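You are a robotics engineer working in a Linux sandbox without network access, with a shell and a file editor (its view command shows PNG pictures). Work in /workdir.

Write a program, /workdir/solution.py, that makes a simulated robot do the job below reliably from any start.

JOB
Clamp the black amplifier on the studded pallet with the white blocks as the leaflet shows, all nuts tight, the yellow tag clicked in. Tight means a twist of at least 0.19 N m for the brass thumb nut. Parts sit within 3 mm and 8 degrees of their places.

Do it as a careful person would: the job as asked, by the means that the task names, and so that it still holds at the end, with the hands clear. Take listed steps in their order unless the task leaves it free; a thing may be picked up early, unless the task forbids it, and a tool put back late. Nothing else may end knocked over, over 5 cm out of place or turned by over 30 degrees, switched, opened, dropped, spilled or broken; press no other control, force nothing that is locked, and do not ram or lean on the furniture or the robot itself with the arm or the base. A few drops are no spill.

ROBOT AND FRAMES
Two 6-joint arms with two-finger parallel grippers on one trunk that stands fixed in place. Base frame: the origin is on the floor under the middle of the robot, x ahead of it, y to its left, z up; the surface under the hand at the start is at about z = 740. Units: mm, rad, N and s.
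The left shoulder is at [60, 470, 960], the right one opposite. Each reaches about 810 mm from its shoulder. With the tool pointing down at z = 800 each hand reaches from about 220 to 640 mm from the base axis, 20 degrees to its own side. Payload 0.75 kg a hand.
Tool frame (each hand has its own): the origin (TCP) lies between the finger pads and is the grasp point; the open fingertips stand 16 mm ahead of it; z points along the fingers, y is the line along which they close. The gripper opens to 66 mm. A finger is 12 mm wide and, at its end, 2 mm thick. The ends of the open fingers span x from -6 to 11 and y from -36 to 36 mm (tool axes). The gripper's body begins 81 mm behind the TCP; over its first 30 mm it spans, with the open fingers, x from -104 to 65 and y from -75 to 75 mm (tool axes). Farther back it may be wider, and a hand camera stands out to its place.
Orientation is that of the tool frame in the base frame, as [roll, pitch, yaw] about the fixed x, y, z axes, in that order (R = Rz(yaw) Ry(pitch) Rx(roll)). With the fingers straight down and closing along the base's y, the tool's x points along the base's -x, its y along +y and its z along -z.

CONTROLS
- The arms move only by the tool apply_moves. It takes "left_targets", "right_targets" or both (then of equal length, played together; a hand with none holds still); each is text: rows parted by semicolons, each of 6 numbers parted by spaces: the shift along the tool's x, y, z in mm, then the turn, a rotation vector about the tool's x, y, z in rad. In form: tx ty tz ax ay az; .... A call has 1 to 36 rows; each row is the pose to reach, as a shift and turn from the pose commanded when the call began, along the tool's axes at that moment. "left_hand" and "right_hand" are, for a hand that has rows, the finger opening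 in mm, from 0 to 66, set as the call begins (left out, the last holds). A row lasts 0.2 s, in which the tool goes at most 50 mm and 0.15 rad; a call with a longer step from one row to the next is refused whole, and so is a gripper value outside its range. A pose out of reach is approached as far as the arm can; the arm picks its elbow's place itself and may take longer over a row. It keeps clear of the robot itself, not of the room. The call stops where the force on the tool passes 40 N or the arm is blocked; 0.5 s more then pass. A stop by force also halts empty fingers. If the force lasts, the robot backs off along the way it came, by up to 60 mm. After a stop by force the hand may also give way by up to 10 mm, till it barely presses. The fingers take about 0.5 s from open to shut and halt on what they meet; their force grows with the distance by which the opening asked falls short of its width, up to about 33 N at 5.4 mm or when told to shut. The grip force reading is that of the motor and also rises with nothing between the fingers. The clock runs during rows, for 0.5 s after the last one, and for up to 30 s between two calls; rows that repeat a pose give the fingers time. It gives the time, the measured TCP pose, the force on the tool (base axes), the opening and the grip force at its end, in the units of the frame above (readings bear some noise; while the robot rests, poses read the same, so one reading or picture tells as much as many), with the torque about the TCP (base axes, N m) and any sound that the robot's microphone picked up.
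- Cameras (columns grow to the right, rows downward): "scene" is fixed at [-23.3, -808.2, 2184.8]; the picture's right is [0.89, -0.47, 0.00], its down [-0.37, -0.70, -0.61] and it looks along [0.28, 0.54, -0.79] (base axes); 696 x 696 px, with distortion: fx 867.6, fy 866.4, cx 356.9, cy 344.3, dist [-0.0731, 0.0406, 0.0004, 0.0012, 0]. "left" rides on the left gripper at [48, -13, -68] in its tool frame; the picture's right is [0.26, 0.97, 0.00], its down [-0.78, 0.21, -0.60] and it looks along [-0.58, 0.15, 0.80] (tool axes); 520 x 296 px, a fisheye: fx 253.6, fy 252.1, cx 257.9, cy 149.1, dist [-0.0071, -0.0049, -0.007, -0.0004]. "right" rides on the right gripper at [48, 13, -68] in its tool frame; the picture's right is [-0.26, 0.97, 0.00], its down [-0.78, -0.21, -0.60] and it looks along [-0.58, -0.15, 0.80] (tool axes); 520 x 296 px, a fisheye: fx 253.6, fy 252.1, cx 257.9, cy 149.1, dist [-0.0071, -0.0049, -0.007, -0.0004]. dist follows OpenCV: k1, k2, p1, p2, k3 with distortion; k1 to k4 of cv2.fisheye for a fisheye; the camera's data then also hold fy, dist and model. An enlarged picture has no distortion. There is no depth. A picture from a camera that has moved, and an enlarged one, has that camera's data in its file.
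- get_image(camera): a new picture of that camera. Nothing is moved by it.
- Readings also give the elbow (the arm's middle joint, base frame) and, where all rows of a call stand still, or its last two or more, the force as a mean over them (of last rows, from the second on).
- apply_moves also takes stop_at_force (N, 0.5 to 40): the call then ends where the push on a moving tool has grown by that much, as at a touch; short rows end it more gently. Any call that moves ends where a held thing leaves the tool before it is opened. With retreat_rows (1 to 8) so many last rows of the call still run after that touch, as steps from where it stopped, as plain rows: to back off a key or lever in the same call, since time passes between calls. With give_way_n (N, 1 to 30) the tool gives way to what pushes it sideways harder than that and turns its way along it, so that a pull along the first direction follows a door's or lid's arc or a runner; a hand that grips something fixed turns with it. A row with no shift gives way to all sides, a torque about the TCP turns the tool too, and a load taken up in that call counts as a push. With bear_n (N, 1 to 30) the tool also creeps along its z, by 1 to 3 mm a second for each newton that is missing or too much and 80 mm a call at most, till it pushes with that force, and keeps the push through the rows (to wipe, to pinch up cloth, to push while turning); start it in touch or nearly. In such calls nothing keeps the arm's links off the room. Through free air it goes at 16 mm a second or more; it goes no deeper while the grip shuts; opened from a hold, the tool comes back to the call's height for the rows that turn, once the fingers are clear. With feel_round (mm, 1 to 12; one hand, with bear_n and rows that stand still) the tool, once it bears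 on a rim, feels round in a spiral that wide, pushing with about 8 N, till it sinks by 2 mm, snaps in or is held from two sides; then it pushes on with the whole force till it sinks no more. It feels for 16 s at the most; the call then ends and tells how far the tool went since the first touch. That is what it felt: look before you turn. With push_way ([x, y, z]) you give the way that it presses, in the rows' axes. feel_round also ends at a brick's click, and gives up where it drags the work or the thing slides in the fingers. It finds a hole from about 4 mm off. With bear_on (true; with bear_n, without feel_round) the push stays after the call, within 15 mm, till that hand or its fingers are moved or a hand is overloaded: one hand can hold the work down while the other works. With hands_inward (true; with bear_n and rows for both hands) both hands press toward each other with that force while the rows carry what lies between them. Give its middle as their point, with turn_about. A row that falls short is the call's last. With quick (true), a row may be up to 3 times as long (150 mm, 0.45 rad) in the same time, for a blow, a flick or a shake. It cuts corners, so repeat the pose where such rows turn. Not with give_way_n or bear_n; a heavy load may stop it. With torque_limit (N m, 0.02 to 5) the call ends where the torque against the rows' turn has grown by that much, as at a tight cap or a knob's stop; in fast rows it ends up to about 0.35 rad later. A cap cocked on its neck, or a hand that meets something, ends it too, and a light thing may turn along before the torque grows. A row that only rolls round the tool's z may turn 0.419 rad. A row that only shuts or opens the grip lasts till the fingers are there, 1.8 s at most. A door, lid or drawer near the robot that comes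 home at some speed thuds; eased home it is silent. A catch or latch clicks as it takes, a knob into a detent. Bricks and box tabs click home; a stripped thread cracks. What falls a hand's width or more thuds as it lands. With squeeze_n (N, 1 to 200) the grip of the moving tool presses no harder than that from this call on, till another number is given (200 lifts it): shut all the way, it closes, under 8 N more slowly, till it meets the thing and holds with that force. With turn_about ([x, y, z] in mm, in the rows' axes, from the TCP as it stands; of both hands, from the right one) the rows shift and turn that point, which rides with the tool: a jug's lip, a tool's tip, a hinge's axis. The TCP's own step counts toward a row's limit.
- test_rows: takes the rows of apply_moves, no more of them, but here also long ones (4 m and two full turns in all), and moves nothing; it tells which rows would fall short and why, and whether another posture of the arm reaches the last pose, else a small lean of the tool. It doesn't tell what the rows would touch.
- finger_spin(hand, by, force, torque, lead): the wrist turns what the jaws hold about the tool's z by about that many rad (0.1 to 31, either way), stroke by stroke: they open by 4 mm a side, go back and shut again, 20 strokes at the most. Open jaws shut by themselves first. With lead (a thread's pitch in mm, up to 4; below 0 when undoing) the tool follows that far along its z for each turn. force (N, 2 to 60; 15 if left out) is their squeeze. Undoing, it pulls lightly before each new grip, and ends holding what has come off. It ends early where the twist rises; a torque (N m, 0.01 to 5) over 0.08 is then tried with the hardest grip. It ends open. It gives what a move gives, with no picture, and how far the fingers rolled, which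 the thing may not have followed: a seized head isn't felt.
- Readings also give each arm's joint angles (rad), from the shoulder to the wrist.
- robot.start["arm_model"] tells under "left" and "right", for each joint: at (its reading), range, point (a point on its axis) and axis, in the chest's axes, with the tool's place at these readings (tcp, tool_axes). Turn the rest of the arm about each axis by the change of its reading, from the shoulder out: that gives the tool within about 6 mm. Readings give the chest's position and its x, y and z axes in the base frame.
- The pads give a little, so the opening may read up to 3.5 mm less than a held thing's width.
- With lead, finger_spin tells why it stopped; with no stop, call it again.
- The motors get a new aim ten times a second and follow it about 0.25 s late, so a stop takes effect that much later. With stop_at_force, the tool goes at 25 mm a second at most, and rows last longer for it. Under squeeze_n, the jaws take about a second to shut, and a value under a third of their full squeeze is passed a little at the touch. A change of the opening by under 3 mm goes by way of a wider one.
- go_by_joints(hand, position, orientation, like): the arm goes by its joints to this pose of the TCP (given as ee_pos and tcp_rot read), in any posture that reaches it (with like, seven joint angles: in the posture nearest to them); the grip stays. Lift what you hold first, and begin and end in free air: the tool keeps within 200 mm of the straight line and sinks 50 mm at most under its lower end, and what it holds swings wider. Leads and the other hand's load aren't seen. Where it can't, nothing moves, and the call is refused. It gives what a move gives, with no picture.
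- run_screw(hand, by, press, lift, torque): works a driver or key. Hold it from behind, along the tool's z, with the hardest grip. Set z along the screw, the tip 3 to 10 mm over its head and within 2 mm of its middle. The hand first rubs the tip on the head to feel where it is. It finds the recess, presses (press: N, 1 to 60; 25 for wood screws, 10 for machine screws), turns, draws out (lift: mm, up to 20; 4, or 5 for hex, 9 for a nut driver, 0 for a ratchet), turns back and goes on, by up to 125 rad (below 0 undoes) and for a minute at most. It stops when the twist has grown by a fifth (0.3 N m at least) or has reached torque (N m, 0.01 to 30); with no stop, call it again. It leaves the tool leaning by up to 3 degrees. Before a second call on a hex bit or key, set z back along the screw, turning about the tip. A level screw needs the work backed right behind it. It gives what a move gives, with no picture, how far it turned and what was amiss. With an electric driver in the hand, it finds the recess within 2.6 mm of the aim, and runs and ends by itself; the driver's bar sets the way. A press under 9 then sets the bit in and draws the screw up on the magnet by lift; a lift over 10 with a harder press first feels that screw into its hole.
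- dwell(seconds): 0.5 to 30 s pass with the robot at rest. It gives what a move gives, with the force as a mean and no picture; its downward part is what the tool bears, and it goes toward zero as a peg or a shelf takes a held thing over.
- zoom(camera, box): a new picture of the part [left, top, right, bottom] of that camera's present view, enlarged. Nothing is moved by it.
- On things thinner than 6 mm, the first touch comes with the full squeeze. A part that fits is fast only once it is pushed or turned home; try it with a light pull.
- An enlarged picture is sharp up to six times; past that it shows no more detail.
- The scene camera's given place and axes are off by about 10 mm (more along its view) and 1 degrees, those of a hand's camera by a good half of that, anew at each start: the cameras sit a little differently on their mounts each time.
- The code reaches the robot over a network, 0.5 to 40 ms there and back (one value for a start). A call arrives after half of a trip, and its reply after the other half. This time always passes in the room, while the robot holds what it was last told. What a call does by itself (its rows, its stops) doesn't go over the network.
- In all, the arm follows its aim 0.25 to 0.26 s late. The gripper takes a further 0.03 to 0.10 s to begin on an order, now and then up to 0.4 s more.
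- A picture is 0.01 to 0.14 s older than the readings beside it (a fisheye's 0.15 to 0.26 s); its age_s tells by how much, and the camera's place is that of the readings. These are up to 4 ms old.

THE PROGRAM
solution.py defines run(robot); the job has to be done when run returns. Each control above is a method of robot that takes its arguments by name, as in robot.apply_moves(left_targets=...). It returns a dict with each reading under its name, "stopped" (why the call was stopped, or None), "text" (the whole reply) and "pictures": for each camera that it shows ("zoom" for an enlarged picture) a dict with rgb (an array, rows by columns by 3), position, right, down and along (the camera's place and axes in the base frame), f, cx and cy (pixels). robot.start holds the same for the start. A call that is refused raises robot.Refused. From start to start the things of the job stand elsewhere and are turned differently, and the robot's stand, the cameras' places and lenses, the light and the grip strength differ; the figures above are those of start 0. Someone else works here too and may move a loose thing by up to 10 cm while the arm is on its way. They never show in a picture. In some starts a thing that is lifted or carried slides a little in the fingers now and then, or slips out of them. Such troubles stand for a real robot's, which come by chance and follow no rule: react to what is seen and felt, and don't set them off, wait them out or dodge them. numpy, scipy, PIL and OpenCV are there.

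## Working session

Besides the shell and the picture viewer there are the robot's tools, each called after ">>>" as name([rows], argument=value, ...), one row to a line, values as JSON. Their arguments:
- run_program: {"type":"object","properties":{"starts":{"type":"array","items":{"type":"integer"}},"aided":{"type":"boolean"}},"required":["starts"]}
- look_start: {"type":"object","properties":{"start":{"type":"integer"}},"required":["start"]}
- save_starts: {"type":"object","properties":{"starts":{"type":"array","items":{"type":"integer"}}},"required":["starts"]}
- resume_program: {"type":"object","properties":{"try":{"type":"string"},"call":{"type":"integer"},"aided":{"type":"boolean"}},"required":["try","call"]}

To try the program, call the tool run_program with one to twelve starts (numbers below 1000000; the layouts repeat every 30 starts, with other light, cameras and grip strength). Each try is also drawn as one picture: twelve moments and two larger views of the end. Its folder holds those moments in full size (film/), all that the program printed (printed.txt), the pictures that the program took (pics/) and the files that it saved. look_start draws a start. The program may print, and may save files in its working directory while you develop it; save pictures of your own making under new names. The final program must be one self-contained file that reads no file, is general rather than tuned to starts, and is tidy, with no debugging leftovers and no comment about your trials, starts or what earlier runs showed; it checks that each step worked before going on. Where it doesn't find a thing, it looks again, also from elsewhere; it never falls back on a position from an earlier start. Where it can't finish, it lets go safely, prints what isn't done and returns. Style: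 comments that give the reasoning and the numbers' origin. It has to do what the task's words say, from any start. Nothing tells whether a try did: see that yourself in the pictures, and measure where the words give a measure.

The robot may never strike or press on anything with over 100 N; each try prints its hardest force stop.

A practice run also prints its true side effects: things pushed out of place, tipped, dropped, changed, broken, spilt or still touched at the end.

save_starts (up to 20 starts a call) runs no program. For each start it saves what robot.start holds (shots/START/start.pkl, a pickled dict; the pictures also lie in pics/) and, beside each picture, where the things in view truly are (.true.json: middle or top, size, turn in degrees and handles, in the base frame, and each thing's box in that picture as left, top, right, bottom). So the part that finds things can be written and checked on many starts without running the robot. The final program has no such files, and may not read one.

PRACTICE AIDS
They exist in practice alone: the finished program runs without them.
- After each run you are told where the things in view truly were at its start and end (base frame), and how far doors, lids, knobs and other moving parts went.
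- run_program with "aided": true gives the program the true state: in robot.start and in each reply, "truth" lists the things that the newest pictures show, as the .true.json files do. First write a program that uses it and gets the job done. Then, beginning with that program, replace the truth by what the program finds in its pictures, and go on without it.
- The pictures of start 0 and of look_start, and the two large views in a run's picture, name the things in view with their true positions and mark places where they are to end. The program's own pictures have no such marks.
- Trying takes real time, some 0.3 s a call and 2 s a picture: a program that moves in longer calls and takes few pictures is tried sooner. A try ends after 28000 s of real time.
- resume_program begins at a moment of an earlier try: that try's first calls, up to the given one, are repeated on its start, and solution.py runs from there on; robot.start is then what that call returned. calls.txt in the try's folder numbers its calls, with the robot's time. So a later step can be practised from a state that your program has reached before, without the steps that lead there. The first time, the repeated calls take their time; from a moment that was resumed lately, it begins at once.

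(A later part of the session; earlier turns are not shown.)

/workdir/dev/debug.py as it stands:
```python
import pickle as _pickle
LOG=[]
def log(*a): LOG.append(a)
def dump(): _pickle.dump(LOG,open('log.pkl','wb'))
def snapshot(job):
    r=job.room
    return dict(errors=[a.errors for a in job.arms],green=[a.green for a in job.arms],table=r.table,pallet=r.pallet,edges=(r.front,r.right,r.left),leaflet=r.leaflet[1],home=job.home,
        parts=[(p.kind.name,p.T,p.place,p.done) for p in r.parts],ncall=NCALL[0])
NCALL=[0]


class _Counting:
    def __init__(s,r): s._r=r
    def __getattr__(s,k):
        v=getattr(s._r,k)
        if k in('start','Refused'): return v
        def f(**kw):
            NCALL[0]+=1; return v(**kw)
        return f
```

```bash
cd /workdir; sed -n 1370,1850p solution.py
```

```text
    start, options = arm.tool(), []
    hub = (330, 130 * arm.side, room.table)
    turns = [pointing(hub, arm.heading(hub), 0, np.clip(arm.joints(T)[5], -2.8, 2.8)) for T in (start, goal)]
    near = [shifted(T, (hub - T[:3, 3]) * (0.6, 0.6, 0)) for T in (start, goal)]
    wide = [T for T in (near[0], *turns, near[1]) if arm.reaches(raised(arm, T, some, room.table + 85))]
    # A moving tool strays by some 10 mm; at the ends only the room that is there can be asked for.
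    first, last = (min(gap(T, T), 12) - 2 for T in (start, goal))
    # These heights clear a loose part, the studs, and the nuts on them, with room to stray.
    heights = (45, 62, 82, 130) if arm.load else (85, 130)
    for ends, via, height in itertools.product((130, 45, 10), ([], turns, wide), heights):
        levels = [min(ends, height), *[height] * len(via), min(ends, height)]       # low ends pass under the shelf
        poses = [raised(arm, T, some, room.table + level) for T, level in zip((start, *via, goal), levels)]
        spare = min(gap(start, poses[0]) - first, gap(poses[-1], goal) - last,
                    *(gap(a, b) - 12 for a, b in zip(poses, poses[1:])))
        options.append((spare, poses + [goal]))
        if spare >= 0:
            break
    spare, poses = max(options, key=lambda option: option[0])
    if spare < min(first, 0) - 12:
        raise Trouble(f"the {arm.name} hand has no free way")
    return poses


# ---------------------------------------------------------------------------
# Finding things by their colour on the green table, then by their edges.
# ---------------------------------------------------------------------------

CELL, CORNER, CELLS = 3.0, np.array([130.0, -600.0]), (260, 400)    # a grid over all that the arms reach
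GRID = CORNER + CELL * np.moveaxis(np.indices(CELLS), 0, -1)


def from_above(picture, image, height):
    """An image of the picture's size on the grid, as if all it shows lay at this height."""
    points = apply(inv(picture.pose), np.dstack([GRID, np.full(CELLS, height)]))
    pixels = picture.project(points).astype(np.float32)
    pixels[~picture.shows(pixels) | (points[..., 2] < 0)] = -9
    return cv2.remap(image, pixels, None, cv2.INTER_NEAREST)


def table_colour(picture):
    """The table's colour for this camera: that of the least red third of the grey and green in front."""
    ahead = (abs(GRID[..., 0] - 450) < 200) & (abs(GRID[..., 1]) < 350)
    found = from_above(picture, picture.rgb, TABLE)[ahead] + 4.0
    found = found[(found[:, 1] > 45) & (abs(found[:, 2] / found[:, 1] - 1) < 0.3)]
    red = found[:, 0] / found[:, 1]
    return np.median(found[red <= np.percentile(red, 10) + 0.06], axis=0)


def colours(picture):
    """Each pixel's class, or 0 where the room isn't seen. Beside the table, white has
    1.36 times as much red for its green, a rest twice the blue, and brass under half."""
    r, g, b = ((cv2.GaussianBlur(picture.rgb.astype(np.float32), (0, 0), 0.7) + 4) / picture.green).transpose(2, 0, 1)
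    # The exposure changes from picture to picture, so lightness is taken beside the table in this one.
    table = g[(r < 1.17 * g) & (b < 1.2 * g) & (g > 0.5) & (picture.open > 0)]
    light = g / (np.clip(np.median(table), 0.85, 1.5) if len(table) > 0.05 * g.size else 1)
    classes = np.select([(b > 1.4 * g) & (b > 0.35), (b < 0.68 * g) & (r > 1.15 * g), light < 0.38, r < 1.17 * g,
                         light < 0.55, light > 1.05], [BLUE, GOLD, BLACK, GREEN, BLACK, WHITE], GREY)
    return classes.astype(np.uint8) * picture.open


def best_matches(image, inside, around, yaws, allowed):
    """For each yaw the best (score, x, y, yaw) of a box on the grid: the image is to be
    high in the box inside and low in the rest of the box around (x0, x1, y0, y1)."""
    reach = int(norm(np.abs(around).reshape(2, 2).max(1)) / CELL)
    offsets = CELL * (np.moveaxis(np.indices((2 * reach + 1,) * 2), 0, -1) - reach)
    found = []
    for yaw in yaws:
        x, y = np.moveaxis(offsets @ rot_z(yaw)[:2, :2], -1, 0)
        core, whole = ((x > x0) & (x < x1) & (y > y0) & (y < y1) for x0, x1, y0, y1 in (inside, around))
        rim = whole & ~core
        score = cv2.filter2D(image, -1, core / core.sum() - rim / rim.sum(), borderType=cv2.BORDER_CONSTANT)
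        best = np.where(allowed, score, -9).argmax()
        found.append((score.flat[best], *GRID.reshape(-1, 2)[best], yaw))
    return sorted(found, reverse=True)


def find_pallet(picture):
    """The pallet's fit, or None: a white square on green, then the quarter turn that suits its marks."""
    classes = from_above(picture, colours(picture), TABLE + PLATE)
    image = (classes == WHITE) - 1.0 * (classes == GREEN)
    allowed = (abs(GRID[..., 0] - 450) < 220) & (abs(GRID[..., 1]) < 300)
    _, x, y, yaw = best_matches(image, (-135, 135) * 2, (-170, 170) * 2, np.arange(0, 90, 5) * DEG, allowed)[0]
    expected = inv(picture.pose) @ flat(x, y, TABLE + PLATE, yaw)
    for doubt in (spread((12, 12, 20), (3, 3, 4)), spread((8, 8, 10), (2, 2, 2))):
        fits = [locate(picture, PALLET, expected @ turn, doubt) for turn in TURNS[::6]]
        best = max(fits, key=lambda fit: fit.share)
        expected = best.T
    return best if best.good and best.matched > 80 else None


def map_furniture(room, pictures):
    """The table's edges and the leaflet's foot, from where the pictures show green."""
    maps = np.array([from_above(picture, colours(picture), room.table) for picture in pictures])
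    green = (maps == GREEN).sum(0) > 0.4 * (maps > 0).sum(0)
    _, labels, sizes, _ = cv2.connectedComponentsWithStats(green.astype(np.uint8))
    table = labels == 1 + sizes[1:, cv2.CC_STAT_AREA].argmax()
    x, y = GRID[table.sum(1) > 50, 0, 0], GRID[0, table.sum(0) > 50, 1]
    room.set_table(x.min(), y.min(), y.max())
    image = ((maps == WHITE).any(0) & ~green) - 1.0 * green
    image[PALLET.distance(apply(inv(room.pallet), np.dstack([GRID, np.full(CELLS, room.table + 5)]))) < 10] = -1
    allowed = (abs(GRID[..., 0] - 700) < 150) & (abs(GRID[..., 1]) < 300)
    _, x, y, yaw = best_matches(image, (0, 40, -212, 212), (-30, 40, -250, 250), np.arange(-20, 21) * DEG, allowed)[0]
    room.set_leaflet(flat(x, y, room.table, yaw))


def silhouette(picture, points, T):
    """The convex outline in the picture of points that are given in the frame T."""
    seen = apply(inv(picture.pose) @ T, points)
    seen[:, 2] = np.maximum(seen[:, 2], 5)
    return cv2.convexHull(picture.project(seen).astype(np.float32))


def painted(picture, outline, margin=0):
    mask = cv2.fillConvexPoly(np.zeros_like(picture.open), np.rint(outline).astype(np.int32), 1)
    return cv2.dilate(mask, np.ones((2 * margin + 1,) * 2, np.uint8)) > 0


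def middle_of(outline):
    m = cv2.moments(outline)
    return np.array([m["m10"], m["m01"]]) / max(m["m00"], 1e-6)


def at_height(picture, pixels, height):
    rays = picture.rays(pixels) @ picture.pose[:3, :3].T
    return picture.pose[:3, 3] + rays * ((height - picture.pose[2, 3]) / np.minimum(rays[..., 2:], -0.05))


def colour_mask(room, picture, classes, kind, margin):
    """Where the picture has the kind's colour and no known thing is the reason."""
    def cover(points, T):
        return painted(picture, silhouette(picture, points, T), margin)

    mask = classes == kind.colour
    if kind in (BLOCK, AMPLIFIER):
        pallet = cover(PALLET.samples[:, :3], room.pallet)
        plate, mask = mask & pallet, mask & ~pallet
        if kind is BLOCK and kind in room.missing() and plate.sum() > 300:
            # A block has 6 % more blue for its red than the pallet, in the shade too.
            r, _, b = (cv2.GaussianBlur(picture.rgb.astype(np.float32), (0, 0), 1) + 4).transpose(2, 0, 1)
            mask |= (pallet & np.isin(classes, (WHITE, GREY)) & (b / r > 1.04 * np.median((b / r)[plate]))
                     & ~cover(1.3 * TAG.points * (1, 1, 0.3), room.pallet @ TAG.places[0]))        # not the ring
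    for part in room.parts:
        # Most things have some black and white on them, and the amplifier a brown patch.
        if part.kind is AMPLIFIER and part.place is not None and kind in room.missing():
            mask &= ~cover(LABEL, part.T)
        elif kind.colour in (WHITE, BLACK, part.kind.colour) or part.kind is AMPLIFIER:
            mask &= ~cover(part.kind.points, part.T)
    return cv2.morphologyEx(mask.astype(np.uint8), cv2.MORPH_OPEN, np.ones((margin // 3 + 1,) * 2, np.uint8))


Patch = collections.namedtuple("Patch", "kind outline place is_whole")


def strange_patches(room, picture):
    """The patches on the table that no known thing explains."""
    classes, found = colours(picture), []
    margin = int(1 + 3 * picture.focal[0] / (picture.pose[2, 3] - room.table))      # about 3 mm, in pixels
    blind = cv2.dilate(1 - picture.open, np.ones((5, 5), np.uint8), borderValue=1) > 0
    for kind in (AMPLIFIER, REST, NUT, BLOCK):
        _, labels, sizes, _ = cv2.connectedComponentsWithStats(colour_mask(room, picture, classes, kind, margin))
        for label in np.nonzero(sizes[1:, cv2.CC_STAT_AREA] > 25)[0] + 1:
            patch = labels == label
            outline = cv2.convexHull(np.argwhere(patch)[:, ::-1].astype(np.float32))
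            ground = at_height(picture, outline[:, 0], room.table + 10)
            size = cv2.contourArea(ground[:, :2].astype(np.float32)) / kind.radius ** 2
            is_label = (kind is BLOCK and not room.fitted(AMPLIFIER)
                        and (classes[painted(picture, outline, margin) & ~patch] == BLACK).mean() > 0.25)
            if 0.4 < size < 9 and room.on_table(ground.mean(0)) and not is_label:
                # For its green, the tag has at most 0.3 of the table's blue, and brass at least 0.4.
                _, g, b = ((picture.rgb[patch] + 4.0) / picture.green).T
                found.append(Patch(TAG if kind is NUT and np.percentile(b / g, 25) < 0.35 else kind, outline,
                                   ground.mean(0), size > 0.7 and not blind[patch].any()))
    return found


def fit_in_room(picture, shape, T, covariance, hidden_by=()):
    """locate() with poses in the base frame."""
    back = inv(picture.pose)
    fit = locate(picture, shape, back @ T, covariance, [(other, back @ place) for other, place in hidden_by])
    fit.T = picture.pose @ fit.T
    return fit


def lying_doubt(room, kind, T, mm, degrees):
    """Covariance for a part that lies level, but may be off sideways and turned by so much."""
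    tilt = degrees if room.in_slot(kind, apply(T, kind.middle)) else 0.5
    return carried(pose(kind.middle, T[:3, :3].T), spread((mm, mm, 1.5), (tilt, tilt, degrees)))


def overlap(picture, patch, T):
    """How well a part at T and the patch cover each other, from 0 to 1."""
    own = silhouette(picture, patch.kind.points, T)
    common = cv2.intersectConvexConvex(own, patch.outline)[0]
    return common / (cv2.contourArea(patch.outline) + cv2.contourArea(own) - common)


def patch_fits(room, picture, patch):
    """Fits to the edges from those poses, in each stance, whose outlines suit the patch best."""
    kind, fits, suits = patch.kind, [], functools.partial(overlap, picture, patch)
    for height in (60, 25, 12):                             # on the amplifier, the pallet or the table
        seen = at_height(picture, middle_of(patch.outline), room.table + height)
        if room.ground(seen) > seen[2] - 16:
            break
    sunk = [pose((0, 0, 6), rot_y(tilt * DEG)) @ pose(-kind.middle) for tilt in range(20, 170, 15)]
    for stance in kind.stances + sunk * int(room.in_slot(kind, seen)):
        poses = [shifted(turn @ stance, (*seen[:2], room.ground(seen)))
                 for turn in (TURNS[:1] if kind.is_round and abs(stance[2, 2]) > 0.99 else TURNS)]
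        for _ in range(2):
            poses = [shifted(T, seen - at_height(picture, middle_of(silhouette(picture, kind.points, T)), seen[2]))
                     for T in poses]
        # A face in the shade isn't in the patch, which puts its middle off by some mm.
        fits += [fit_in_room(picture, kind.shape, T, lying_doubt(room, kind, T, mm, 6), room.things())
                 for T in sorted(poses, key=suits)[-6:] if suits(T) > 0.35
                 for mm in ((2, 5) if stance[2, 2] > 0.99 else (3,))]
    return sorted(fits, key=lambda fit: fit.merit)


def halves(patch):
    """A patch cut across its length, in case it shows two parts that touch."""
    points = patch.outline[:, 0]
    points = np.concatenate(np.linspace(points, np.roll(points, 1, axis=0), 8))
    along = (points - middle_of(patch.outline)) @ np.linalg.svd(points - points.mean(0))[2][0]
    return [patch._replace(outline=cv2.convexHull(points[side * along > 0].astype(np.float32))) for side in (1, -1)]


def identify(room, picture, patch):
    """The part that a patch shows, or None."""
    kind = patch.kind
    for place in room.free_places(kind):                    # it may have fallen into its place
        seat = room.pallet @ place
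        if overlap(picture, patch, seat) > 0.4:
            fit = fit_in_room(picture, kind.shape, seat, spread((1, 1, 2), (1, 1, 3)), room.things())
            if fit.sure and sits(kind, seat, fit.T):
                return Part(kind, seat, place)
    fits = patch_fits(room, picture, patch)
    if not (fits and fits[-1].sure) and kind in room.missing():         # it may touch or lean on something
        others = [fit for half in halves(patch) for fit in patch_fits(room, picture, half)[-2:]]
        others += [fit_in_room(picture, kind.shape, fit.T, spread(4, 12), room.things()) for fit in fits[-4:] + others]
        fits = sorted(fits + [fit for fit in others if fit.sure], key=lambda fit: fit.merit)
    return Part(kind, room.laid(kind, fits[-1].T)) if fits and fits[-1].good else None


def refit(room, picture, part):
    """A known part's fit near where it was; if that leaves doubt, it is also fitted as if it were new."""
    fits = []
    for mm, degrees in ((2, 3), (5, 8)):
        doubt = lying_doubt(room, part.kind, part.T, mm, degrees)
        fits.append(fit_in_room(picture, part.kind.shape, part.T, doubt, room.things(part)))
        if fits[-1].share > 0.85 or fits[-1].visible < 26:
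            return fits[-1]
    room.drop(part)
    for patch in strange_patches(room, picture):
        if patch.kind is part.kind and patch.is_whole and norm(patch.place - part.middle()) < part.kind.radius:
            fits += [fit for fit in patch_fits(room, picture, patch) if fit.sure and fit.share > fits[0].share + 0.08]
    room.add(part)
    return max(fits, key=lambda fit: fit.merit)


def sits(kind, seat, T):
    """Whether a part that is seen at T is on its seat, as far as a picture can tell."""
    off = inv(seat) @ T
    return (norm(off[:2, 3]) < 3 and off[2, 3] < 3 and tilt_of(off) < 8 * DEG
            and (kind.is_round or abs(yaw_of(off)) < 8 * DEG))


def forget_missing(room, picture):
    """Strike out the loose parts whose places are in plain view and lack their colour."""
    classes, eye = colours(picture), picture.pose[:3, 3]
    for part in room.loose():
        outline = silhouette(picture, part.kind.points, part.T)
        if (picture.shows(outline).all() and norm(part.middle() - eye) < 600
                and not any(shape.hides(apply(inv(T), [part.middle()]), apply(inv(T), eye))[0]
                            for shape, T in room.things(part))
                and np.isin(classes[painted(picture, outline)],
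                            (part.kind.colour, GREY if part.kind is BLOCK else -1)).mean() < 0.12):
            room.lose(part)


# ---------------------------------------------------------------------------
# Looking and handling. Each step is checked; one that fails raises Trouble.
# ---------------------------------------------------------------------------

# Where a hand looks over the table from, clear of the shelf: distance from the shoulder,
# heading inwards, further turn and lean (degrees). The open fingers hide part of each view.
LOOKOUTS = [(300, 55, 10, 0), (280, 45, -10, 15), (190, 25, -15, 18), (190, 25, -10, -12)]
NUT_GRIP = 36.3         # the TCP above a nut's underside: the fingertips then cover its head
NUT_WIDTH = 24.5
NUT_OPENING = 35        # the fingers then pass the amplifier as they turn back
STROKE = 2.6            # the wrist turns a nut from this far back to this far on
# The twist that is read holds the wrist's friction and some noise. A nut is tightened to FIRM;
# should the fingers slip before that, it is enough to pass the 0.19 N m asked for in two strokes.
FRICTION = 0.07
TIGHT, FIRM = 0.19 + FRICTION + 0.04, 0.19 + FRICTION + 0.12


def lookout(arm, radius, heading, turn=0, lean=0, height=110):
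    heading *= -arm.side * DEG
    return pointing(arm.shoulder + rot_z(heading) @ (radius, 0, height), heading - arm.side * turn * DEG, lean * DEG)


def parking(arm):
    return lookout(arm, 180, 20, height=50)


def over_nut(arm, T, roll, height):
    return pointing(T[:3, 3] + height * UP, arm.heading(T[:3, 3]), 0, roll)


def apart(A, B):
    """How far two poses of a part are apart, in mm at 30 mm from its middle."""
    step = step_of(inv(A) @ B)
    return norm(step[:3]) + 30 * norm(step[3:])


class Hands:
    def __init__(self, room):
        self.room, self.arms = room, room.arms

    def travel(self, arm, goal, opening=None):
        """Go there through free air; only one hand is over the table at a time."""
        for other in self.arms:
            if other is not arm:
                self.park(other)
        self.move(arm, goal, opening)

    def move(self, arm, goal, opening):
        arm.set_aim()
        arm.go(*route(self.room, arm, goal, opening or round(arm.opening)), opening=opening, rest=4)

    def park(self, arm):
        if norm(arm.miss(parking(arm))[:3]) > 30:
            self.move(arm, parking(arm), None if arm.load else OPEN)

    # -- Looking ------------------------------------------------------------

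    def see_load(self, arm, picture):
        """Measure how the load lies in the fingers: it can slide, and swing between the pads."""
        shape, pads, best = arm.load.kind.shape, pose((PAD, 0, FINGER_TIP - 4)), None
        for scale, swing in ((1, 0), (3, 0), (2, -15), (2, 15), (2, -30), (2, 30), (2, -45), (2, 45)):
            hold = pads @ pose(rotation=rot_y(swing * DEG)) @ inv(pads) @ arm.hold
            doubt = carried(inv(hold), spread((2 * scale, 1, 2 * scale), (1.5, 3 * scale, 2)))
            fit = fit_in_room(picture, shape, arm.tool() @ hold, doubt)
            is_held = shape.distance((inv(fit.T) @ arm.tool() @ pads)[:3, 3]) < 5
            if best is None or (fit.share > best.share + 0.06 and fit.merit > best.merit
                                and is_held and (fit.sure or swing == 0)):
                best = fit
            if best.share > 0.82:
                break
        if best.good:
            arm.hold = inv(arm.tool()) @ best.T
            picture.open[painted(picture, silhouette(picture, arm.load.kind.points, best.T), 3)] = 0
        return best.good

    def see_pallet(self, picture):
        """The pallet's pose as this very picture has it, so that the arm's errors cancel."""
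        room, parts = self.room, self.room.things()[1:]
        # A calibrated camera has the pallet's height right to 0.5 mm, and its tilt to 0.1 degrees.
        for doubt in (spread((2, 2, 0.8), (0.15, 0.15, 0.7)), spread((9, 9, 1), (0.2, 0.2, 3.5))):
            fit = fit_in_room(picture, PALLET, room.pallet, doubt, parts)
            # Where it juts out over the white floor, its edges needn't be seen.
            if fit.good or (fit.matched > 25 and
                            fit_in_room(picture, PALLET, fit.T, spread(0.1, 0.1), parts + [room.brink]).share > 0.7):
                room.set_pallet(fit.T)
                return fit.T
        room.pallet_lost = True
        raise Trouble("the pallet isn't where it was")

    def see_parts(self, arm, picture):
        """Bring the loose parts in view up to date; gives the poses of those near the hand."""
        room, seen = self.room, {}
        forget_missing(room, picture)
        for patch in strange_patches(room, picture):
            if patch.is_whole and norm(patch.place - picture.pose[:3, 3]) < 300:
                room.add(identify(room, picture, patch))
        for part in room.loose():
            if norm(part.middle() - arm.tool()[:3, 3]) < 110 + part.kind.radius:
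                fit = refit(room, picture, part)
                if fit.good:
                    seen[part] = room.laid(part.kind, fit.T, on_ground=False)
                    part.T = room.laid(part.kind, fit.T)
        return seen

    def scan(self, arm):
        """Look for parts from where the hand is; each strange patch is enlarged to tell what it is."""
        room, picture = self.room, arm.look()
        if room.pallet_lost:
            fit = find_pallet(picture)
            if fit is None:
                return
            room.set_pallet(picture.pose @ fit.T)
        forget_missing(room, picture)
        for patch in strange_patches(room, picture):
            room.glimpses.append(patch)
            middle, half = middle_of(patch.outline), max(44, 0.8 * np.ptp(patch.outline, axis=0).max())
            is_near = norm(patch.place - picture.pose[:3, 3]) < (720 if patch.place[1] * arm.side > -60 else 350)
            is_new = not any(cv2.pointPolygonTest(silhouette(picture, part.kind.points, part.T), middle, False) > 0
                             for part in room.loose())
            if patch.is_whole and is_near and is_new and room.missing():
                box = np.clip([middle - half, middle + half], 0, picture.size - 1)
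                close = arm.look(box.astype(int).ravel().tolist())
                for kind in STEPS:                          # one kind after the other: a label isn't a block
                    for other in strange_patches(room, close):
                        if other.kind is kind and other.is_whole:
                            room.add(identify(room, close, other))

    def view_of(self, point, distance, roll):
        """The arm and the pose, if there are any, that show a point just ahead of the open fingers."""
        # The camera stands 48 mm beside and 68 mm behind the TCP; the point is 26 degrees off the tool's z.
        stand = pose(((distance + 68) * np.tan(26 * DEG) - 48, 0, -distance))
        views = [(arm, pointing(point, arm.heading(point), lean, roll) @ stand)
                 for arm, lean in itertools.product(self.arms, (-0.25, 0, 0.3, 0.6))]
        return sorted(((arm, T) for arm, T in views
                       if arm.reaches(T) and self.room.arm_gap(arm, T, hand_balls(OPEN)) > 6),
                      key=lambda view: view[0].strain(view[1]))[:1]

    def search_views(self):
        """Where a thing was last seen, the table from afar, whatever was glimpsed, then all of it closely."""
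        room = self.room
        for roll in (0, 2.4) * (room.lost_at is not None):
            yield from self.view_of((*room.lost_at[:2], room.table), 170, roll)
        for arm, view in itertools.product(self.arms, LOOKOUTS):
            yield arm, lookout(arm, *view)
        for roll in (0, 1.6, -1.6):
            for place in room.unexplained()[:4]:
                yield from self.view_of(place, 120, roll)
        for roll in (1.4, -1.4):
            yield from self.view_of(room.pallet[:3, 3], 170, roll)
        for y, x in itertools.product(np.linspace(room.right + 90, room.left - 90, 5), (room.front + 100, 580)):
            yield from self.view_of((x, y, room.table), 190, 0)

    def search(self):
        """Look about till nothing is missing."""
        room = self.room
        room.glimpses = []
        for arm, T in self.search_views():
            if not room.pallet_lost and not room.missing():
                break
            self.travel(arm, T, OPEN)
            self.scan(arm)
        room.lost_at = None

    # -- Taking and putting down ----------------------------------------------

    def close_on(self, arm, T, width, slant=0):
        arm.go(backed(T, 1), step=6)
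        arm.settle(T, tries=3)
        arm.grip(0)
        if not width - 3.5 < arm.opening < width + slant + 1.5:     # the pads give by up to 3.5 mm
            raise Trouble(f"the {arm.name} fingers closed to {arm.opening} mm instead of {width}")

    def pick(self, move):
        """Take the part; gives False if it lies so differently that the plan must be made anew."""
        arm, part, planned = move.arm, move.part, move.part.T
        self.travel(arm, arm.nearest(backed(planned @ move.grasp, 55)), move.openings[0])
        for last in (False, True):
            T = self.see_parts(arm, arm.look()).get(part)
            if T is None:
                self.room.lose(part)
                raise Trouble(f"a {part.kind.name} isn't where it was")
            gap = self.room.arm_gap(arm, part.T @ move.grasp, hand_balls(move.openings[0]))
            if apart(planned, T) > 12 or not arm.reaches(T @ move.grasp) or gap < min(move.need, 1) - 0.5:
                return False
            if not last:
                arm.go(arm.nearest(backed(T @ move.grasp, 24)), step=10, rest=3)
                arm.settle(arm.nearest(backed(T @ move.grasp, 24)), 1.5, 2)
        self.close_on(arm, T @ move.grasp, move.width, move.slant)
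        self.room.drop(part)
        if move.slant and arm.opening < move.width + 0.3 * move.slant:     # the jaws have turned it square
            T = T @ flat(0, 0, 0, wrap(4 * np.arctan2(move.grasp[1, 1], move.grasp[0, 1])) / 4)
        arm.load, arm.hold, arm.taken_at = part, inv(arm.tool()) @ T, arm.tool()
        arm.go(arm.nearest(lifted(arm.tool(), max(25, part.kind.entry + 6))), step=8)
        arm.sounds.clear()
        return True

    def tug(self, tug):
        """Draw a part along. Pressed with 5 N, it sticks to the fingertips rather than to the table."""
        arm, part, planned = tug.arm, tug.part, tug.part.T
        self.travel(arm, arm.nearest(backed(tug.start, 55)), max(tug.opening, 30))
        T = self.see_parts(arm, arm.look()).get(part)
        off = None if T is None else apply(T, part.kind.middle) - apply(planned, part.kind.middle)
```

```bash
cd /workdir; sed -n 1850,2321p solution.py
```

```text
        off = None if T is None else apply(T, part.kind.middle) - apply(planned, part.kind.middle)
        if off is not None and norm(off) < 8:
            start = shifted(tug.start, off)
            arm.grip(tug.opening)
            arm.go(backed(start, 8), step=8)
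            arm.settle(backed(start, 8), 1.2, 2)
            arm.go(start, step=2)
            if tug.opening:
                arm.settle(start, 1.2, 2)
                arm.grip(0)
            arm.press(0 if tug.opening else 5, shifted(tug.end, off))
            arm.grip(tug.opening)
            arm.go(lifted(arm.tool(), 25), step=5)

    def let_go(self, arm, opening):
        """Open and draw back along the fingers; the load stays where it is."""
        part = arm.load
        arm.relax()
        arm.grip(opening)
        if part:
            part.T, arm.load = self.room.laid(part.kind, arm.tool() @ arm.hold), None
            self.room.add(part)
        arm.go(backed(arm.tool(), 20), step=8, rest=0)
        arm.go(arm.nearest(backed(arm.tool(), 30)), step=15, rest=4)

    def hover(self, arm, target, height):
        T = arm.nearest(lifted(target @ inv(arm.hold), height))
        if not arm.reaches(T):
            raise Trouble(f"the {arm.load.kind.name} lies too badly in the fingers")
        self.travel(arm, T)

    def put_down(self, arm, target, opening):
        self.hover(arm, target, 25)
        picture = arm.look()
        self.see_load(arm, picture)
        self.see_parts(arm, picture)
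        for shift in (0 * UP, *(mm * turn[:3, 0] for mm in (6, 12) for turn in TURNS[::3]), 4 * UP, 8 * UP):
            goal = shifted(target, shift) @ inv(arm.hold)
            load = as_balls(apply(lifted(goal, 3) @ arm.hold, arm.load.kind.points))
            if (arm.reaches(goal) and self.room.gap(load) > 0
                    and self.room.arm_gap(arm, lifted(goal, 2), hand_balls(opening)) > 0):
                break
        else:
            raise Trouble(f"there is no room to put the {arm.load.kind.name} down")
        arm.go(lifted(goal, 4), step=6)
        arm.settle(lifted(goal, 4), 1.2, 2)
        arm.go(lifted(goal, -2), step=2, rest=2)            # a little too low, so that it surely stands
        arm.load.stops.append(apply(target, arm.load.kind.middle))
        self.let_go(arm, opening)
        self.see_parts(arm, arm.look())

    def set_aside(self, arm):
        """Put the load down as it lies in the fingers, upright if that can be done."""
        room, part = self.room, arm.load
        spots = room.free_spots(part)
        spots = spots[np.argsort(norm(spots - arm.tool()[:3, 3], axis=1))[:40]]
        targets = (np.array(lying_at(part.kind, part.kind.stances, spots))[:, None] @ part.kind.spins).reshape(-1, 4, 4)
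        on_pallet = np.array([room.ground(T[:3, 3]) > room.table for T in targets])
        cost = (arm.strain(targets @ inv(arm.hold)) + 0.003 * norm(targets[:, :3, 3] - arm.tool()[:3, 3], axis=1)
                + 2 * REGRASP * (targets[:, 2, 2] < 0.99) + 0.5 * on_pallet)
        for target in targets[np.argsort(cost)[:min(400, np.isfinite(cost).sum())]]:
            opening = room.roomy_opening(arm, target @ inv(arm.hold), round(arm.opening) + 2, part, target, 0)
            if opening:
                return self.put_down(arm, target, opening)
        self.put_back(arm)

    def put_back(self, arm):
        """The last resort: let go of the load where it was taken, and look for it anew."""
        part = arm.load
        self.travel(arm, arm.nearest(lifted(arm.taken_at, 25)))
        arm.go(lifted(arm.taken_at, 1), step=4)
        self.let_go(arm, min(arm.opening + 12, OPEN))
        self.room.lose(part)

    # -- Fitting --------------------------------------------------------------

    def lower(self, arm, goal, kind):
        """Bring the load down onto its seat; tells whether it got there. The soft arm stays above
        its aim when the load meets something; then it presses, and at last it feels round."""
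        def height():
            return -arm.miss(goal)[2]

        def feel():
            arm.play([arm.aim] * 3, bear_n=8, feel_round=3, push_way=(-arm.tool()[2, :3]).tolist())

        # The tag's chamfer need only be in the ring's: it is pushed home after it is let go.
        inside = kind.entry - (1.4 if kind is TAG else 2.5)
        arm.go(lifted(goal, kind.entry + 3), step=4)
        arm.settle(lifted(goal, kind.entry + 3), 0.6)
        arm.go(lifted(goal, kind.entry - 7), step=2, rest=2)
        if height() > inside:
            arm.press(6)
        if height() > inside:
            feel()
        if height() > inside or kind is TAG:
            return height() < inside
        if height() > 1:
            arm.go(lifted(goal, -3), step=4, rest=2)
        if height() > 4 and kind is BLOCK:
            self.clear_flange(arm, goal)
        if height() > 4:
            feel()
        if height() > 2:
            arm.press(6)
        return height() < 3.5 and norm(arm.miss(goal)[:2]) < 10         # farther off, it is beside its stud

    def clear_flange(self, arm, goal):
        """The amplifier has 1 mm of play to either side, and a block passes its flange by
        only 0.5 mm. Turned by 12.5 degrees each way on its stud, the block's lip pushes
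        the amplifier back to the middle; then the block is rocked down past the flange."""
        stud = goal @ arm.hold @ flat(0, BLOCK_HOLE, 0)
        path = [(0, 14), (6, 14), (10, 14), (12.5, 14), (0, 14), (-6, 14), (-10, 14), (-12.5, 14),
                (-3, 13), (-3, 7), (0, 6), (2.5, 6), (0, -3)]
        arm.go(*(stud @ flat(0, 0, height, turn * DEG) @ inv(stud) @ goal for turn, height in path), step=4, rest=2)

    def fit(self, arm, target, opening):
        """Put the load on its place; load and pallet are measured in one picture."""
        room, part, kind = self.room, arm.load, arm.load.kind
        place = inv(room.pallet) @ target
        self.hover(arm, target, kind.entry + 13)
        for _ in range(4):
            picture = arm.look()
            if not self.see_load(arm, picture):
                break
            goal = self.see_pallet(picture) @ place @ inv(arm.hold)
            if not arm.reaches(goal) or room.arm_gap(arm, lifted(goal, 1.5), hand_balls(opening)) < -1.5:
                break
            above = arm.nearest(lifted(goal, kind.entry + 13))
            if norm(arm.miss(above)[:2]) < 8 and norm(arm.miss(above)[3:]) < 0.08:
                if self.lower(arm, goal, kind) or kind is TAG and self.snapped():
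                    self.let_go(arm, opening)
                    part.place = place
                    if kind is TAG and not self.snapped():
                        self.push_in(arm, apply(goal @ arm.hold, TAG_TOP * UP), opening)
                    return self.check_fitted(arm, part)
                arm.go(lifted(arm.tool(), kind.entry + 13 + arm.miss(goal)[2]), step=5)
                arm.set_aim()
            arm.go(above, step=8, rest=4)
        raise Trouble(f"the {kind.name} doesn't go into its place")

    def check_fitted(self, arm, part):
        """Look whether the part sits as it should, from other sides too if need be."""
        room = self.room
        for other, T in [(arm, None)] + [view for roll in (1.4, -1.4, 0)
                                         for view in self.view_of(part.middle(), 75, roll)]:
            if T is not None:
                self.travel(other, T, OPEN)
            picture = other.look()
            seat = self.see_pallet(picture) @ part.place
            fit = fit_in_room(picture, part.kind.shape, seat, spread((1, 1, 1.5), (1.5, 1.5, 3)), room.things(part))
            if fit.good and sits(part.kind, seat, fit.T):
                return
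        room.lose(part)
        raise Trouble(f"a {part.kind.name} doesn't sit right")

    # -- Making fast ------------------------------------------------------------

    def snapped(self):
        """A catch snaps as it takes and pops as it lets go, so the latest sound tells."""
        return self.arms[0].sounds[-1:] in (["snap"], ["click"])

    def push_in(self, arm, top, opening):
        """Press the tag down with the shut fingers, harder and harder; it snaps at 5 to 7 N.
        Pressed while it is held, or off its middle, it might jam and take the pallet along."""
        T = on_tips(pose(top, arm.tool()[:3, :3]))
        arm.set_aim()
        arm.grip(0)
        for force in (7, 11, 16, 22):
            if not self.snapped():
                arm.go(lifted(T, 7), step=8)
                arm.settle(lifted(T, 7))
                arm.go(T, step=2)
                arm.press(force)
        self.let_go(arm, 0)
        arm.grip(opening)

    def check_tag(self, tag):
        """A tag that lies in its ring and hasn't snapped is taken out and fitted anew."""
        tag.done = self.snapped()
        if not tag.done:
            tag.place = None
            raise Trouble("the tag hasn't clicked in")

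    def grip_nut(self, arm, nut, roll, height, ahead=0):
        """Take hold of a nut on its stud, with the TCP so high over its underside and so far behind its axis."""
        arm.set_aim()
        arm.roll(roll, rest=3)
        picture = arm.look()
        T = self.see_pallet(picture) @ nut.place
        fit = fit_in_room(picture, NUT.shape, T, spread((0.7, 0.7, 0.7), 0.3), self.room.things(nut))
        T = over_nut(arm, fit.T if fit.good else T, roll, height) @ pose((-ahead, 0, 0))
        self.close_on(arm, T, NUT_WIDTH - 1, 1)

    def run_down(self, arm, nut):
        """One long stroke of the wrist on a nut that still turns freely."""
        self.grip_nut(arm, nut, -STROKE, NUT_GRIP)
        # Fingers that slip round a seated nut work their way off it, so the stroke ends by torque.
        speed = 0.4 if nut.place[2, 3] > BLOCK_TOP + 1.6 else 0.25
        stopped = arm.roll(STROKE, speed, torque_limit=0.08)["stopped"]
        sunk = (arm.q[5] + STROKE) / (2 * np.pi)            # the thread's pitch is 1 mm
        nut.place = lifted(nut.place, -min(sunk, nut.place[2, 3] - BLOCK_TOP))
        nut.seated = bool(stopped) or nut.place[2, 3] < BLOCK_TOP + 0.1
        arm.relax()
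        arm.grip(NUT_OPENING)

    def wrench(self, arm, nut):
        """One short stroke on a seated nut, in steps of 4 degrees (0.04 N m); gives the greatest twist.

        The fingertips may slip at 0.22 N m, so the nut is taken deep in the jaws, where they
        hold twice that. They then have room only while they close along the amplifier's side.
        """
        along = wrap(2 * (arm.heading(nut.T[:3, 3]) - yaw_of(self.room.pallet)) + np.pi) / 2
        self.grip_nut(arm, nut, along - 0.4, NUT_GRIP - 14.5, 2)
        twist = 0
        for _ in range(12):
            arm.roll(arm.aim[5] + 0.07, rest=0)
            twist = max(twist, arm.twist)
            if twist >= FIRM:
                break
        arm.relax()
        arm.grip(NUT_OPENING)
        arm.go(lifted(arm.tool(), 20), step=8, rest=3)
        return twist

    def tighten(self, nut):
        arm = min(self.arms, key=lambda arm: arm.radius(nut.middle()))
        self.travel(arm, over_nut(arm, nut.T, -STROKE, NUT_GRIP + 25), NUT_OPENING)
        twists = []
        for _ in range(16):                                 # 7 turns take 9 strokes
            if not nut.seated:
                self.run_down(arm, nut)
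                continue
            twists.append(self.wrench(arm, nut))
            nut.seated = twists[-1] > FRICTION + 0.1
            nut.done = twists[-1] >= FIRM or sum(twist > TIGHT for twist in twists) > 1
            if nut.done:
                return arm.go(arm.nearest(lifted(arm.tool(), 25)), step=15)
        raise Trouble("a nut doesn't get tight")

    # -- The pallet -----------------------------------------------------------

    def drag(self, shift, yaw):
        """Slide the pallet by a shift: by the amplifier once that is clamped, else by the
        free stud that turns it most nearly to the given yaw."""
        room = self.room

        def pulled(handle, by):
            """Its friction acts as if at three quarters of its radius (measured), which sets how much it turns."""
            point = handle.T[:3, 3]
            lever = (point - room.pallet[:3, 3]) * (1, 1, 0)
            turn = rot_z(np.cross(lever, by)[2] / ((0.75 * PALLET.extent) ** 2 + lever @ lever))
            return pose(point + by - turn @ point, turn) @ room.pallet

        studs = [Part(STUD, room.pallet @ flat(*place[:2, 3], 0)) for place in room.free_places(NUT)]
        studs.sort(key=lambda stud: abs(wrap(yaw_of(pulled(stud, shift)) - yaw))
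                   + 0.001 * min(arm.radius(stud.T[:3, 3]) for arm in self.arms))
        is_clamped = sum(nut.done for nut in room.fitted(NUT)) >= 2
        for handle in (room.fitted(AMPLIFIER) if is_clamped else []) + studs:
            kind, place = handle.kind, inv(room.pallet) @ handle.T
            cost = strains(room, kind, np.array([handle.T, shifted(handle.T, 1.3 * shift)])).sum(1)
            for a, s, g in sorted(np.argwhere(np.isfinite(cost)), key=lambda index: cost[tuple(index)]):
                arm, grasp = self.arms[a], kind.spins[s] @ kind.grasps[g]
                opening = room.roomy_opening(arm, handle.T @ grasp, kind.widths[g], handle, handle.T, 2)
                end = shifted(handle.T @ grasp, 1.3 * shift)
                if opening and room.arm_gap(arm, end, GRIPPER) > 0:
                    self.travel(arm, arm.nearest(backed(handle.T @ grasp, 45)), opening)
                    T = self.see_pallet(arm.look()) @ place @ grasp
                    arm.go(arm.nearest(backed(T, 24)), step=10)
                    self.close_on(arm, T, kind.widths[g])
                    start = arm.tool()
                    # The soft arm trails by about 12 mm under the pallet's friction.
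                    arm.go(shifted(start, shift * (1 + 12 / norm(shift))), step=5, rest=3)
                    room.set_pallet(pulled(handle, -arm.miss(start)[:3]))
                    self.let_go(arm, opening)
                    self.see_pallet(arm.look())
                    return
        raise Trouble("the pallet can't be got hold of")


# ---------------------------------------------------------------------------
# The job.
# ---------------------------------------------------------------------------

# A nut is turned by an upright hand, which reaches 599 mm from its shoulder and is
# steady to about this far. The pallet is drawn nearer for the work if need be.
STEADY_REACH = 582.0
AT_HOME = 30.0          # the pallet is slid back to within this much: 50 mm are allowed
MOST_STEPS = 150        # the job takes 20 to 35 steps if nothing goes wrong
MOST_TROUBLES = 8       # with no headway between them


class Job:
    def __init__(self, robot):
        sounds = []
        self.arms = [Arm(robot, "left", sounds), Arm(robot, "right", sounds)]
        self.room = Room(self.arms)
        self.hands = Hands(self.room)
        self.home = None                # where the pallet stood
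        self.failed = []                # the moves that went wrong
        self.move = None                # the move in hand

    def prepare(self):
        """Find the pallet, calibrate on it, and map the furniture."""
        room, views = self.room, []
        for arm in self.arms:           # straight back first: the shelf may be beside a hand
            arm.set_aim()
            arm.go(shifted(arm.tool(), (min(0, 230 - arm.tool()[0, 3]), 0, 0)), parking(arm), opening=OPEN)
        for arm in self.arms:
            for view in LOOKOUTS:
                arm.go(lookout(arm, *view), rest=4)
                picture = arm.look()
                picture.green = arm.green = table_colour(picture) if arm.green is None else arm.green
                views.append((arm, arm.q, picture))
            arm.go(parking(arm))
        found = ((picture, find_pallet(picture)) for first in range(len(LOOKOUTS))
                 for _, _, picture in views[first::len(LOOKOUTS)])
        picture, fit = next(((picture, fit) for picture, fit in found if fit), (None, None))
        if fit is None:
            raise Trouble("the pallet isn't found")
        rough = picture.pose @ fit.T
        calibration = Calibration(self.arms, flat(*rough[:2, 3], TABLE + PLATE, yaw_of(rough)))
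        for arm in self.arms:
            arm.go(lookout(arm, *LOOKOUTS[0]))
            views_taken = calibration.tour(arm)
            arm.go(lookout(arm, *LOOKOUTS[0]), parking(arm))
            if views_taken < 6:
                raise Trouble(f"the {arm.name} camera doesn't make out the pallet")
        room.table = calibration.x[26] - PLATE
        room.set_pallet(flat(*calibration.x[24:]))
        for arm, q, picture in views:
            picture.pose = arm.tool(q) @ arm.eye()
        map_furniture(room, [picture for _, _, picture in views])
        self.home = room.pallet
        self.hands.search()
        return True

    def reach(self, pallet):
        """How far the worst stud is from the nearer shoulder."""
        return max(min(arm.radius(apply(pallet, (x, y, 0))) for arm in self.arms) for x, y in STUDS)

    def in_the_way(self, shift):
        """The loose parts that the pallet would come near; it sways by some 10 mm when it is pulled."""
        found = []
        for part in self.room.loose():
            points = apply(part.T, part.kind.points) * (1, 1, 0) + (self.room.table + 5) * UP
            if min(PALLET.distance(apply(inv(shifted(self.room.pallet, s * shift)), points)).min()
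                   for s in np.linspace(0.3, 1.1, 5)) < 12:
                found.append(part)
        return found

    def working_shift(self):
        """The pallet's least troublesome shift that brings all studs well within reach,
        but no nearer to the robot's body than a hand has room for."""
        options = []
        for y in range(-150, 151, 10):
            for x in range(0, -250, -5):
                shift = np.array([x, y, 0.0])
                pallet = shifted(self.room.pallet, shift)
                if self.reach(pallet) < STEADY_REACH - 10:
                    # Counted in mm of pulling: each part to be cleared away, and cramping the hand at the body.
                    cost = norm(shift) + 40 * len(self.in_the_way(shift)) + 3 * max(0, 355 - pallet[0, 3])
                    options.append((cost, shift))
                    break
        return min(options, key=lambda option: option[0])[1]

    def slide_pallet(self, shift):
        """One step towards shifting the pallet: put a part out of its way, or pull it a bit."""
        room = self.room
        for part in self.in_the_way(shift):
            path = [(PALLET, shifted(room.pallet, s * shift)) for s in (0.4, 0.8, 1.2)]
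            spots = room.free_spots(part, path)
            spots = spots[np.argsort(norm(spots - part.middle(), axis=1))[:16]]
            return self.carry([part], lying_at(part.kind, part.kind.stances[:1], spots), False)
        self.hands.drag(shift / np.ceil(norm(shift) / 50), yaw_of(self.home))

    def carry(self, parts, goals, are_places):
        """One move of one of the parts towards one of the goals."""
        def barred(arm, part, grasp):
            return any(arm is move.arm and part is move.part and apart(grasp, move.grasp) < 10 for move in self.failed)

        move = self.move = plan(self.room, parts, goals, barred)
        if move is None:
            tug = next(filter(None, (helpful_tug(self.room, part) for part in parts)), None)
            if tug:
                self.hands.tug(tug)
            for part in parts:
                self.room.lose(part)
            raise Trouble(f"no grasp gets at a {parts[0].kind.name} where it lay")
        if self.hands.pick(move):
            if move.is_last and are_places:
                self.hands.fit(move.arm, move.target, move.openings[1])
            else:
                self.hands.put_down(move.arm, move.target, move.openings[1])

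    def step(self):
        """Do the next thing that the leaflet asks for; gives False when nothing is left."""
        room, hands = self.room, self.hands
        slack = next((part for part in room.fitted() if not part.done), None)
        kind = slack.kind if slack else next((kind for kind in STEPS if room.free_places(kind)), None)
        holder = next((arm for arm in self.arms if arm.load), None)
        if holder:
            hands.set_aside(holder)
        elif room.pallet_lost or room.lost_at is not None:
            hands.search()
            if room.pallet_lost:
                raise Trouble("the pallet isn't found")
        elif kind and not slack and not room.loose(kind):
            hands.search()
            if room.free_places(kind) and not room.loose(kind):
                raise Trouble(f"no {kind.name} is found")
        elif kind not in (TAG, None) and self.reach(room.pallet) > STEADY_REACH + 8 * bool(room.fitted()):
            self.slide_pallet(self.working_shift())
        elif slack:
            (hands.tighten if kind is NUT else hands.check_tag)(slack)
        elif kind:
            self.carry(room.loose(kind), [room.pallet @ place for place in room.free_places(kind)], True)
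        elif norm(self.home[:2, 3] - room.pallet[:2, 3]) > AT_HOME:
            shift = self.home[:3, 3] - room.pallet[:3, 3]
            self.slide_pallet(shift * (1 - 12 / norm(shift)))
        else:
            return False
        return True

    def recover(self):
        """After a step has gone wrong: note what has slipped away, and free the empty hands."""
        if self.move:
            self.failed.append(self.move)
        for arm in self.arms * (self.home is not None):
            if arm.load and arm.grip(0) and arm.opening < arm.load.kind.widths.min() - 4:
                arm.load, self.room.lost_at = None, arm.tool()[:3, 3]
            here, behind = (self.room.arm_gap(arm, backed(arm.tool(), back), hand_balls(round(arm.opening)))
                            for back in (0, 50))
            if arm.load is None and here < min(behind, 30):
                self.hands.let_go(arm, np.clip(arm.opening + 14, NUT_OPENING, OPEN))

    def attempt(self, action, *arguments):
        """Do something; gives None if it goes wrong, else whether there is more to do."""
        try:
            return bool(action(*arguments))
        # The last three may come of a degenerate patch or fit; a new look clears that up.
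        except (Trouble, self.arms[0].robot.Refused, ValueError, ArithmeticError, cv2.error) as trouble:
            print("Trouble:", trouble)
            return None

    def left_to_do(self):
        room = self.room
        if self.home is None:
            return ["the whole job"]
        return ([f"fitting a {kind.name}" for kind in STEPS for _ in room.free_places(kind)]
                + [f"making a {part.kind.name} fast" for part in room.fitted() if not part.done]
                + ["sliding the pallet back"] * int(norm(self.home[:2, 3] - room.pallet[:2, 3]) > AT_HOME))

    def run(self):
        troubles = collections.Counter()                    # by how much was left to do
        for _ in range(MOST_STEPS):
            self.move = None
            more = self.attempt(self.prepare if self.home is None else self.step)
            if more is None:
                troubles[tuple(self.left_to_do())] += 1
                self.attempt(self.recover)
            if more is False or MOST_TROUBLES in troubles.values():
                break
        for arm in self.arms * (self.home is not None):
            for unload in (self.hands.set_aside, self.hands.put_back):
                if arm.load:
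                    self.attempt(unload, arm)
            self.attempt(self.hands.park, arm)
        print("Not done: " + ", ".join(self.left_to_do()) if self.left_to_do() else "Done.")


def run(robot):
    Job(robot).run()
```

```bash
cd /workdir; ls runs/044_start262 | head; cat runs/044_start262/printed.txt; grep -n "" runs/044_start262/calls.txt | sed -n 780,830p | cut -c1-260; cat dev/final.py; cat dev/resume.py | head -60; cat dev/build.sh
```

```text
calls.txt
film
film.png
pics
printed.txt
solution.py
Trouble: a blue rest isn't where it was
Trouble: the left fingers closed to 0.1 mm instead of 23.5
Trouble: the left fingers closed to 0.0 mm instead of 23.5
Done.
780:780 1377.5 s apply_moves
781:781 1379.1 s apply_moves
782:782 1380.2 s apply_moves
783:783 1381.9 s apply_moves
784:784 1381.9 s get_image
785:785 1384.3 s apply_moves
786:786 1384.3 s get_image
787:787 1385.7 s apply_moves
788:788 1387.4 s apply_moves
789:789 1388.5 s apply_moves
790:790 1389.6 s apply_moves
791:791 1390.7 s apply_moves
792:792 1392.2 s apply_moves
793:793 1394.7 s apply_moves
794:794 1395.7 s apply_moves
795:795 1397.2 s apply_moves
796:796 1398.3 s apply_moves
797:797 1400.0 s apply_moves
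798:798 1400.0 s get_image
799:799 1405.6 s apply_moves
800:800 1413.3 s apply_moves
801:801 1416.0 s apply_moves
802:802 1416.0 s get_image
803:803 1418.0 s apply_moves
804:804 1419.1 s apply_moves
805:805 1420.2 s apply_moves
806:806 1421.3 s apply_moves
807:807 1422.8 s apply_moves
808:808 1423.5 s apply_moves
809:809 1424.3 s apply_moves
810:810 1425.0 s apply_moves
811:811 1425.7 s apply_moves
812:812 1426.4 s apply_moves
813:813 1427.1 s apply_moves
814:814 1427.8 s apply_moves
815:815 1428.5 s apply_moves
816:816 1429.2 s apply_moves
817:817 1430.1 s apply_moves
818:818 1430.8 s apply_moves
819:819 1431.5 s apply_moves
820:820 1432.4 s apply_moves
821:821 1434.4 s apply_moves
822:822 1436.1 s apply_moves
823:823 1439.2 s apply_moves
824:824 1439.2 s get_image
825:825 1440.4 s apply_moves
826:826 1441.5 s apply_moves
827:827 1443.0 s apply_moves
828:828 1448.9 s apply_moves
829:829 1449.8 s apply_moves
830:830 1451.7 s apply_moves
import glob,re,subprocess
parts=[]
for f in sorted(glob.glob('/workdir/src/*.py')):
    lines=[l.rstrip() for l in open(f).read().split('\n') if not re.match(r'\s*(log\(|if self.home is not None: log\(|if max\(arm.reply\["clock"\])',l)]
    parts.append('\n'.join(lines).strip('\n'))
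s='\n\n\n'.join(parts)+'\n'
s=re.sub(r'\n{4,}','\n\n\n',s)
assert 'log(' not in s.replace('np.log(',''), 'log left'
compile(s,'solution.py','exec'); open('/workdir/solution.py','w').write(s)
print(len(s.split('\n')),'lines'); subprocess.run(['python','/workdir/dev/names.py','/workdir/solution.py','x'])
def restore(job, s):
    room=job.room
    for a,e,g in zip(job.arms,s['errors'],s['green']): a.errors,a.green=np.array(e),np.array(g)
    room.table=s['table']; room.set_table(*s['edges']); room.set_leaflet(np.eye(4)); room.leaflet=(room.leaflet[0],np.array(s['leaflet']))
    room.parts=[]
    for p in s['parts']:
        part=Part([k for k in STEPS if k.name.endswith(p[0])][0],np.array(p[1]),None if p[2] is None else np.array(p[2]))
        if part.kind in (NUT,TAG): part.done=part.seated=p[3]
        room.parts.append(part)
    room.set_pallet(np.array(s['pallet'])); job.home=np.array(s['home'])
#!/bin/bash
cd /workdir; cat src/*.py dev/debug.py "$@" > solution.py; python dev/names.py solution.py
```

```bash
cd /workdir; sed -n 1,80p dev/debug.py
```

```text
import pickle as _pickle
LOG=[]
def log(*a): LOG.append(a)
def dump(): _pickle.dump(LOG,open('log.pkl','wb'))
def snapshot(job):
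    r=job.room
    return dict(errors=[a.errors for a in job.arms],green=[a.green for a in job.arms],table=r.table,pallet=r.pallet,edges=(r.front,r.right,r.left),leaflet=r.leaflet[1],home=job.home,
        parts=[(p.kind.name,p.T,p.place,p.done) for p in r.parts],ncall=NCALL[0])
NCALL=[0]


class _Counting:
    def __init__(s,r): s._r=r
    def __getattr__(s,k):
        v=getattr(s._r,k)
        if k in('start','Refused'): return v
        def f(**kw):
            NCALL[0]+=1; return v(**kw)
        return f
```

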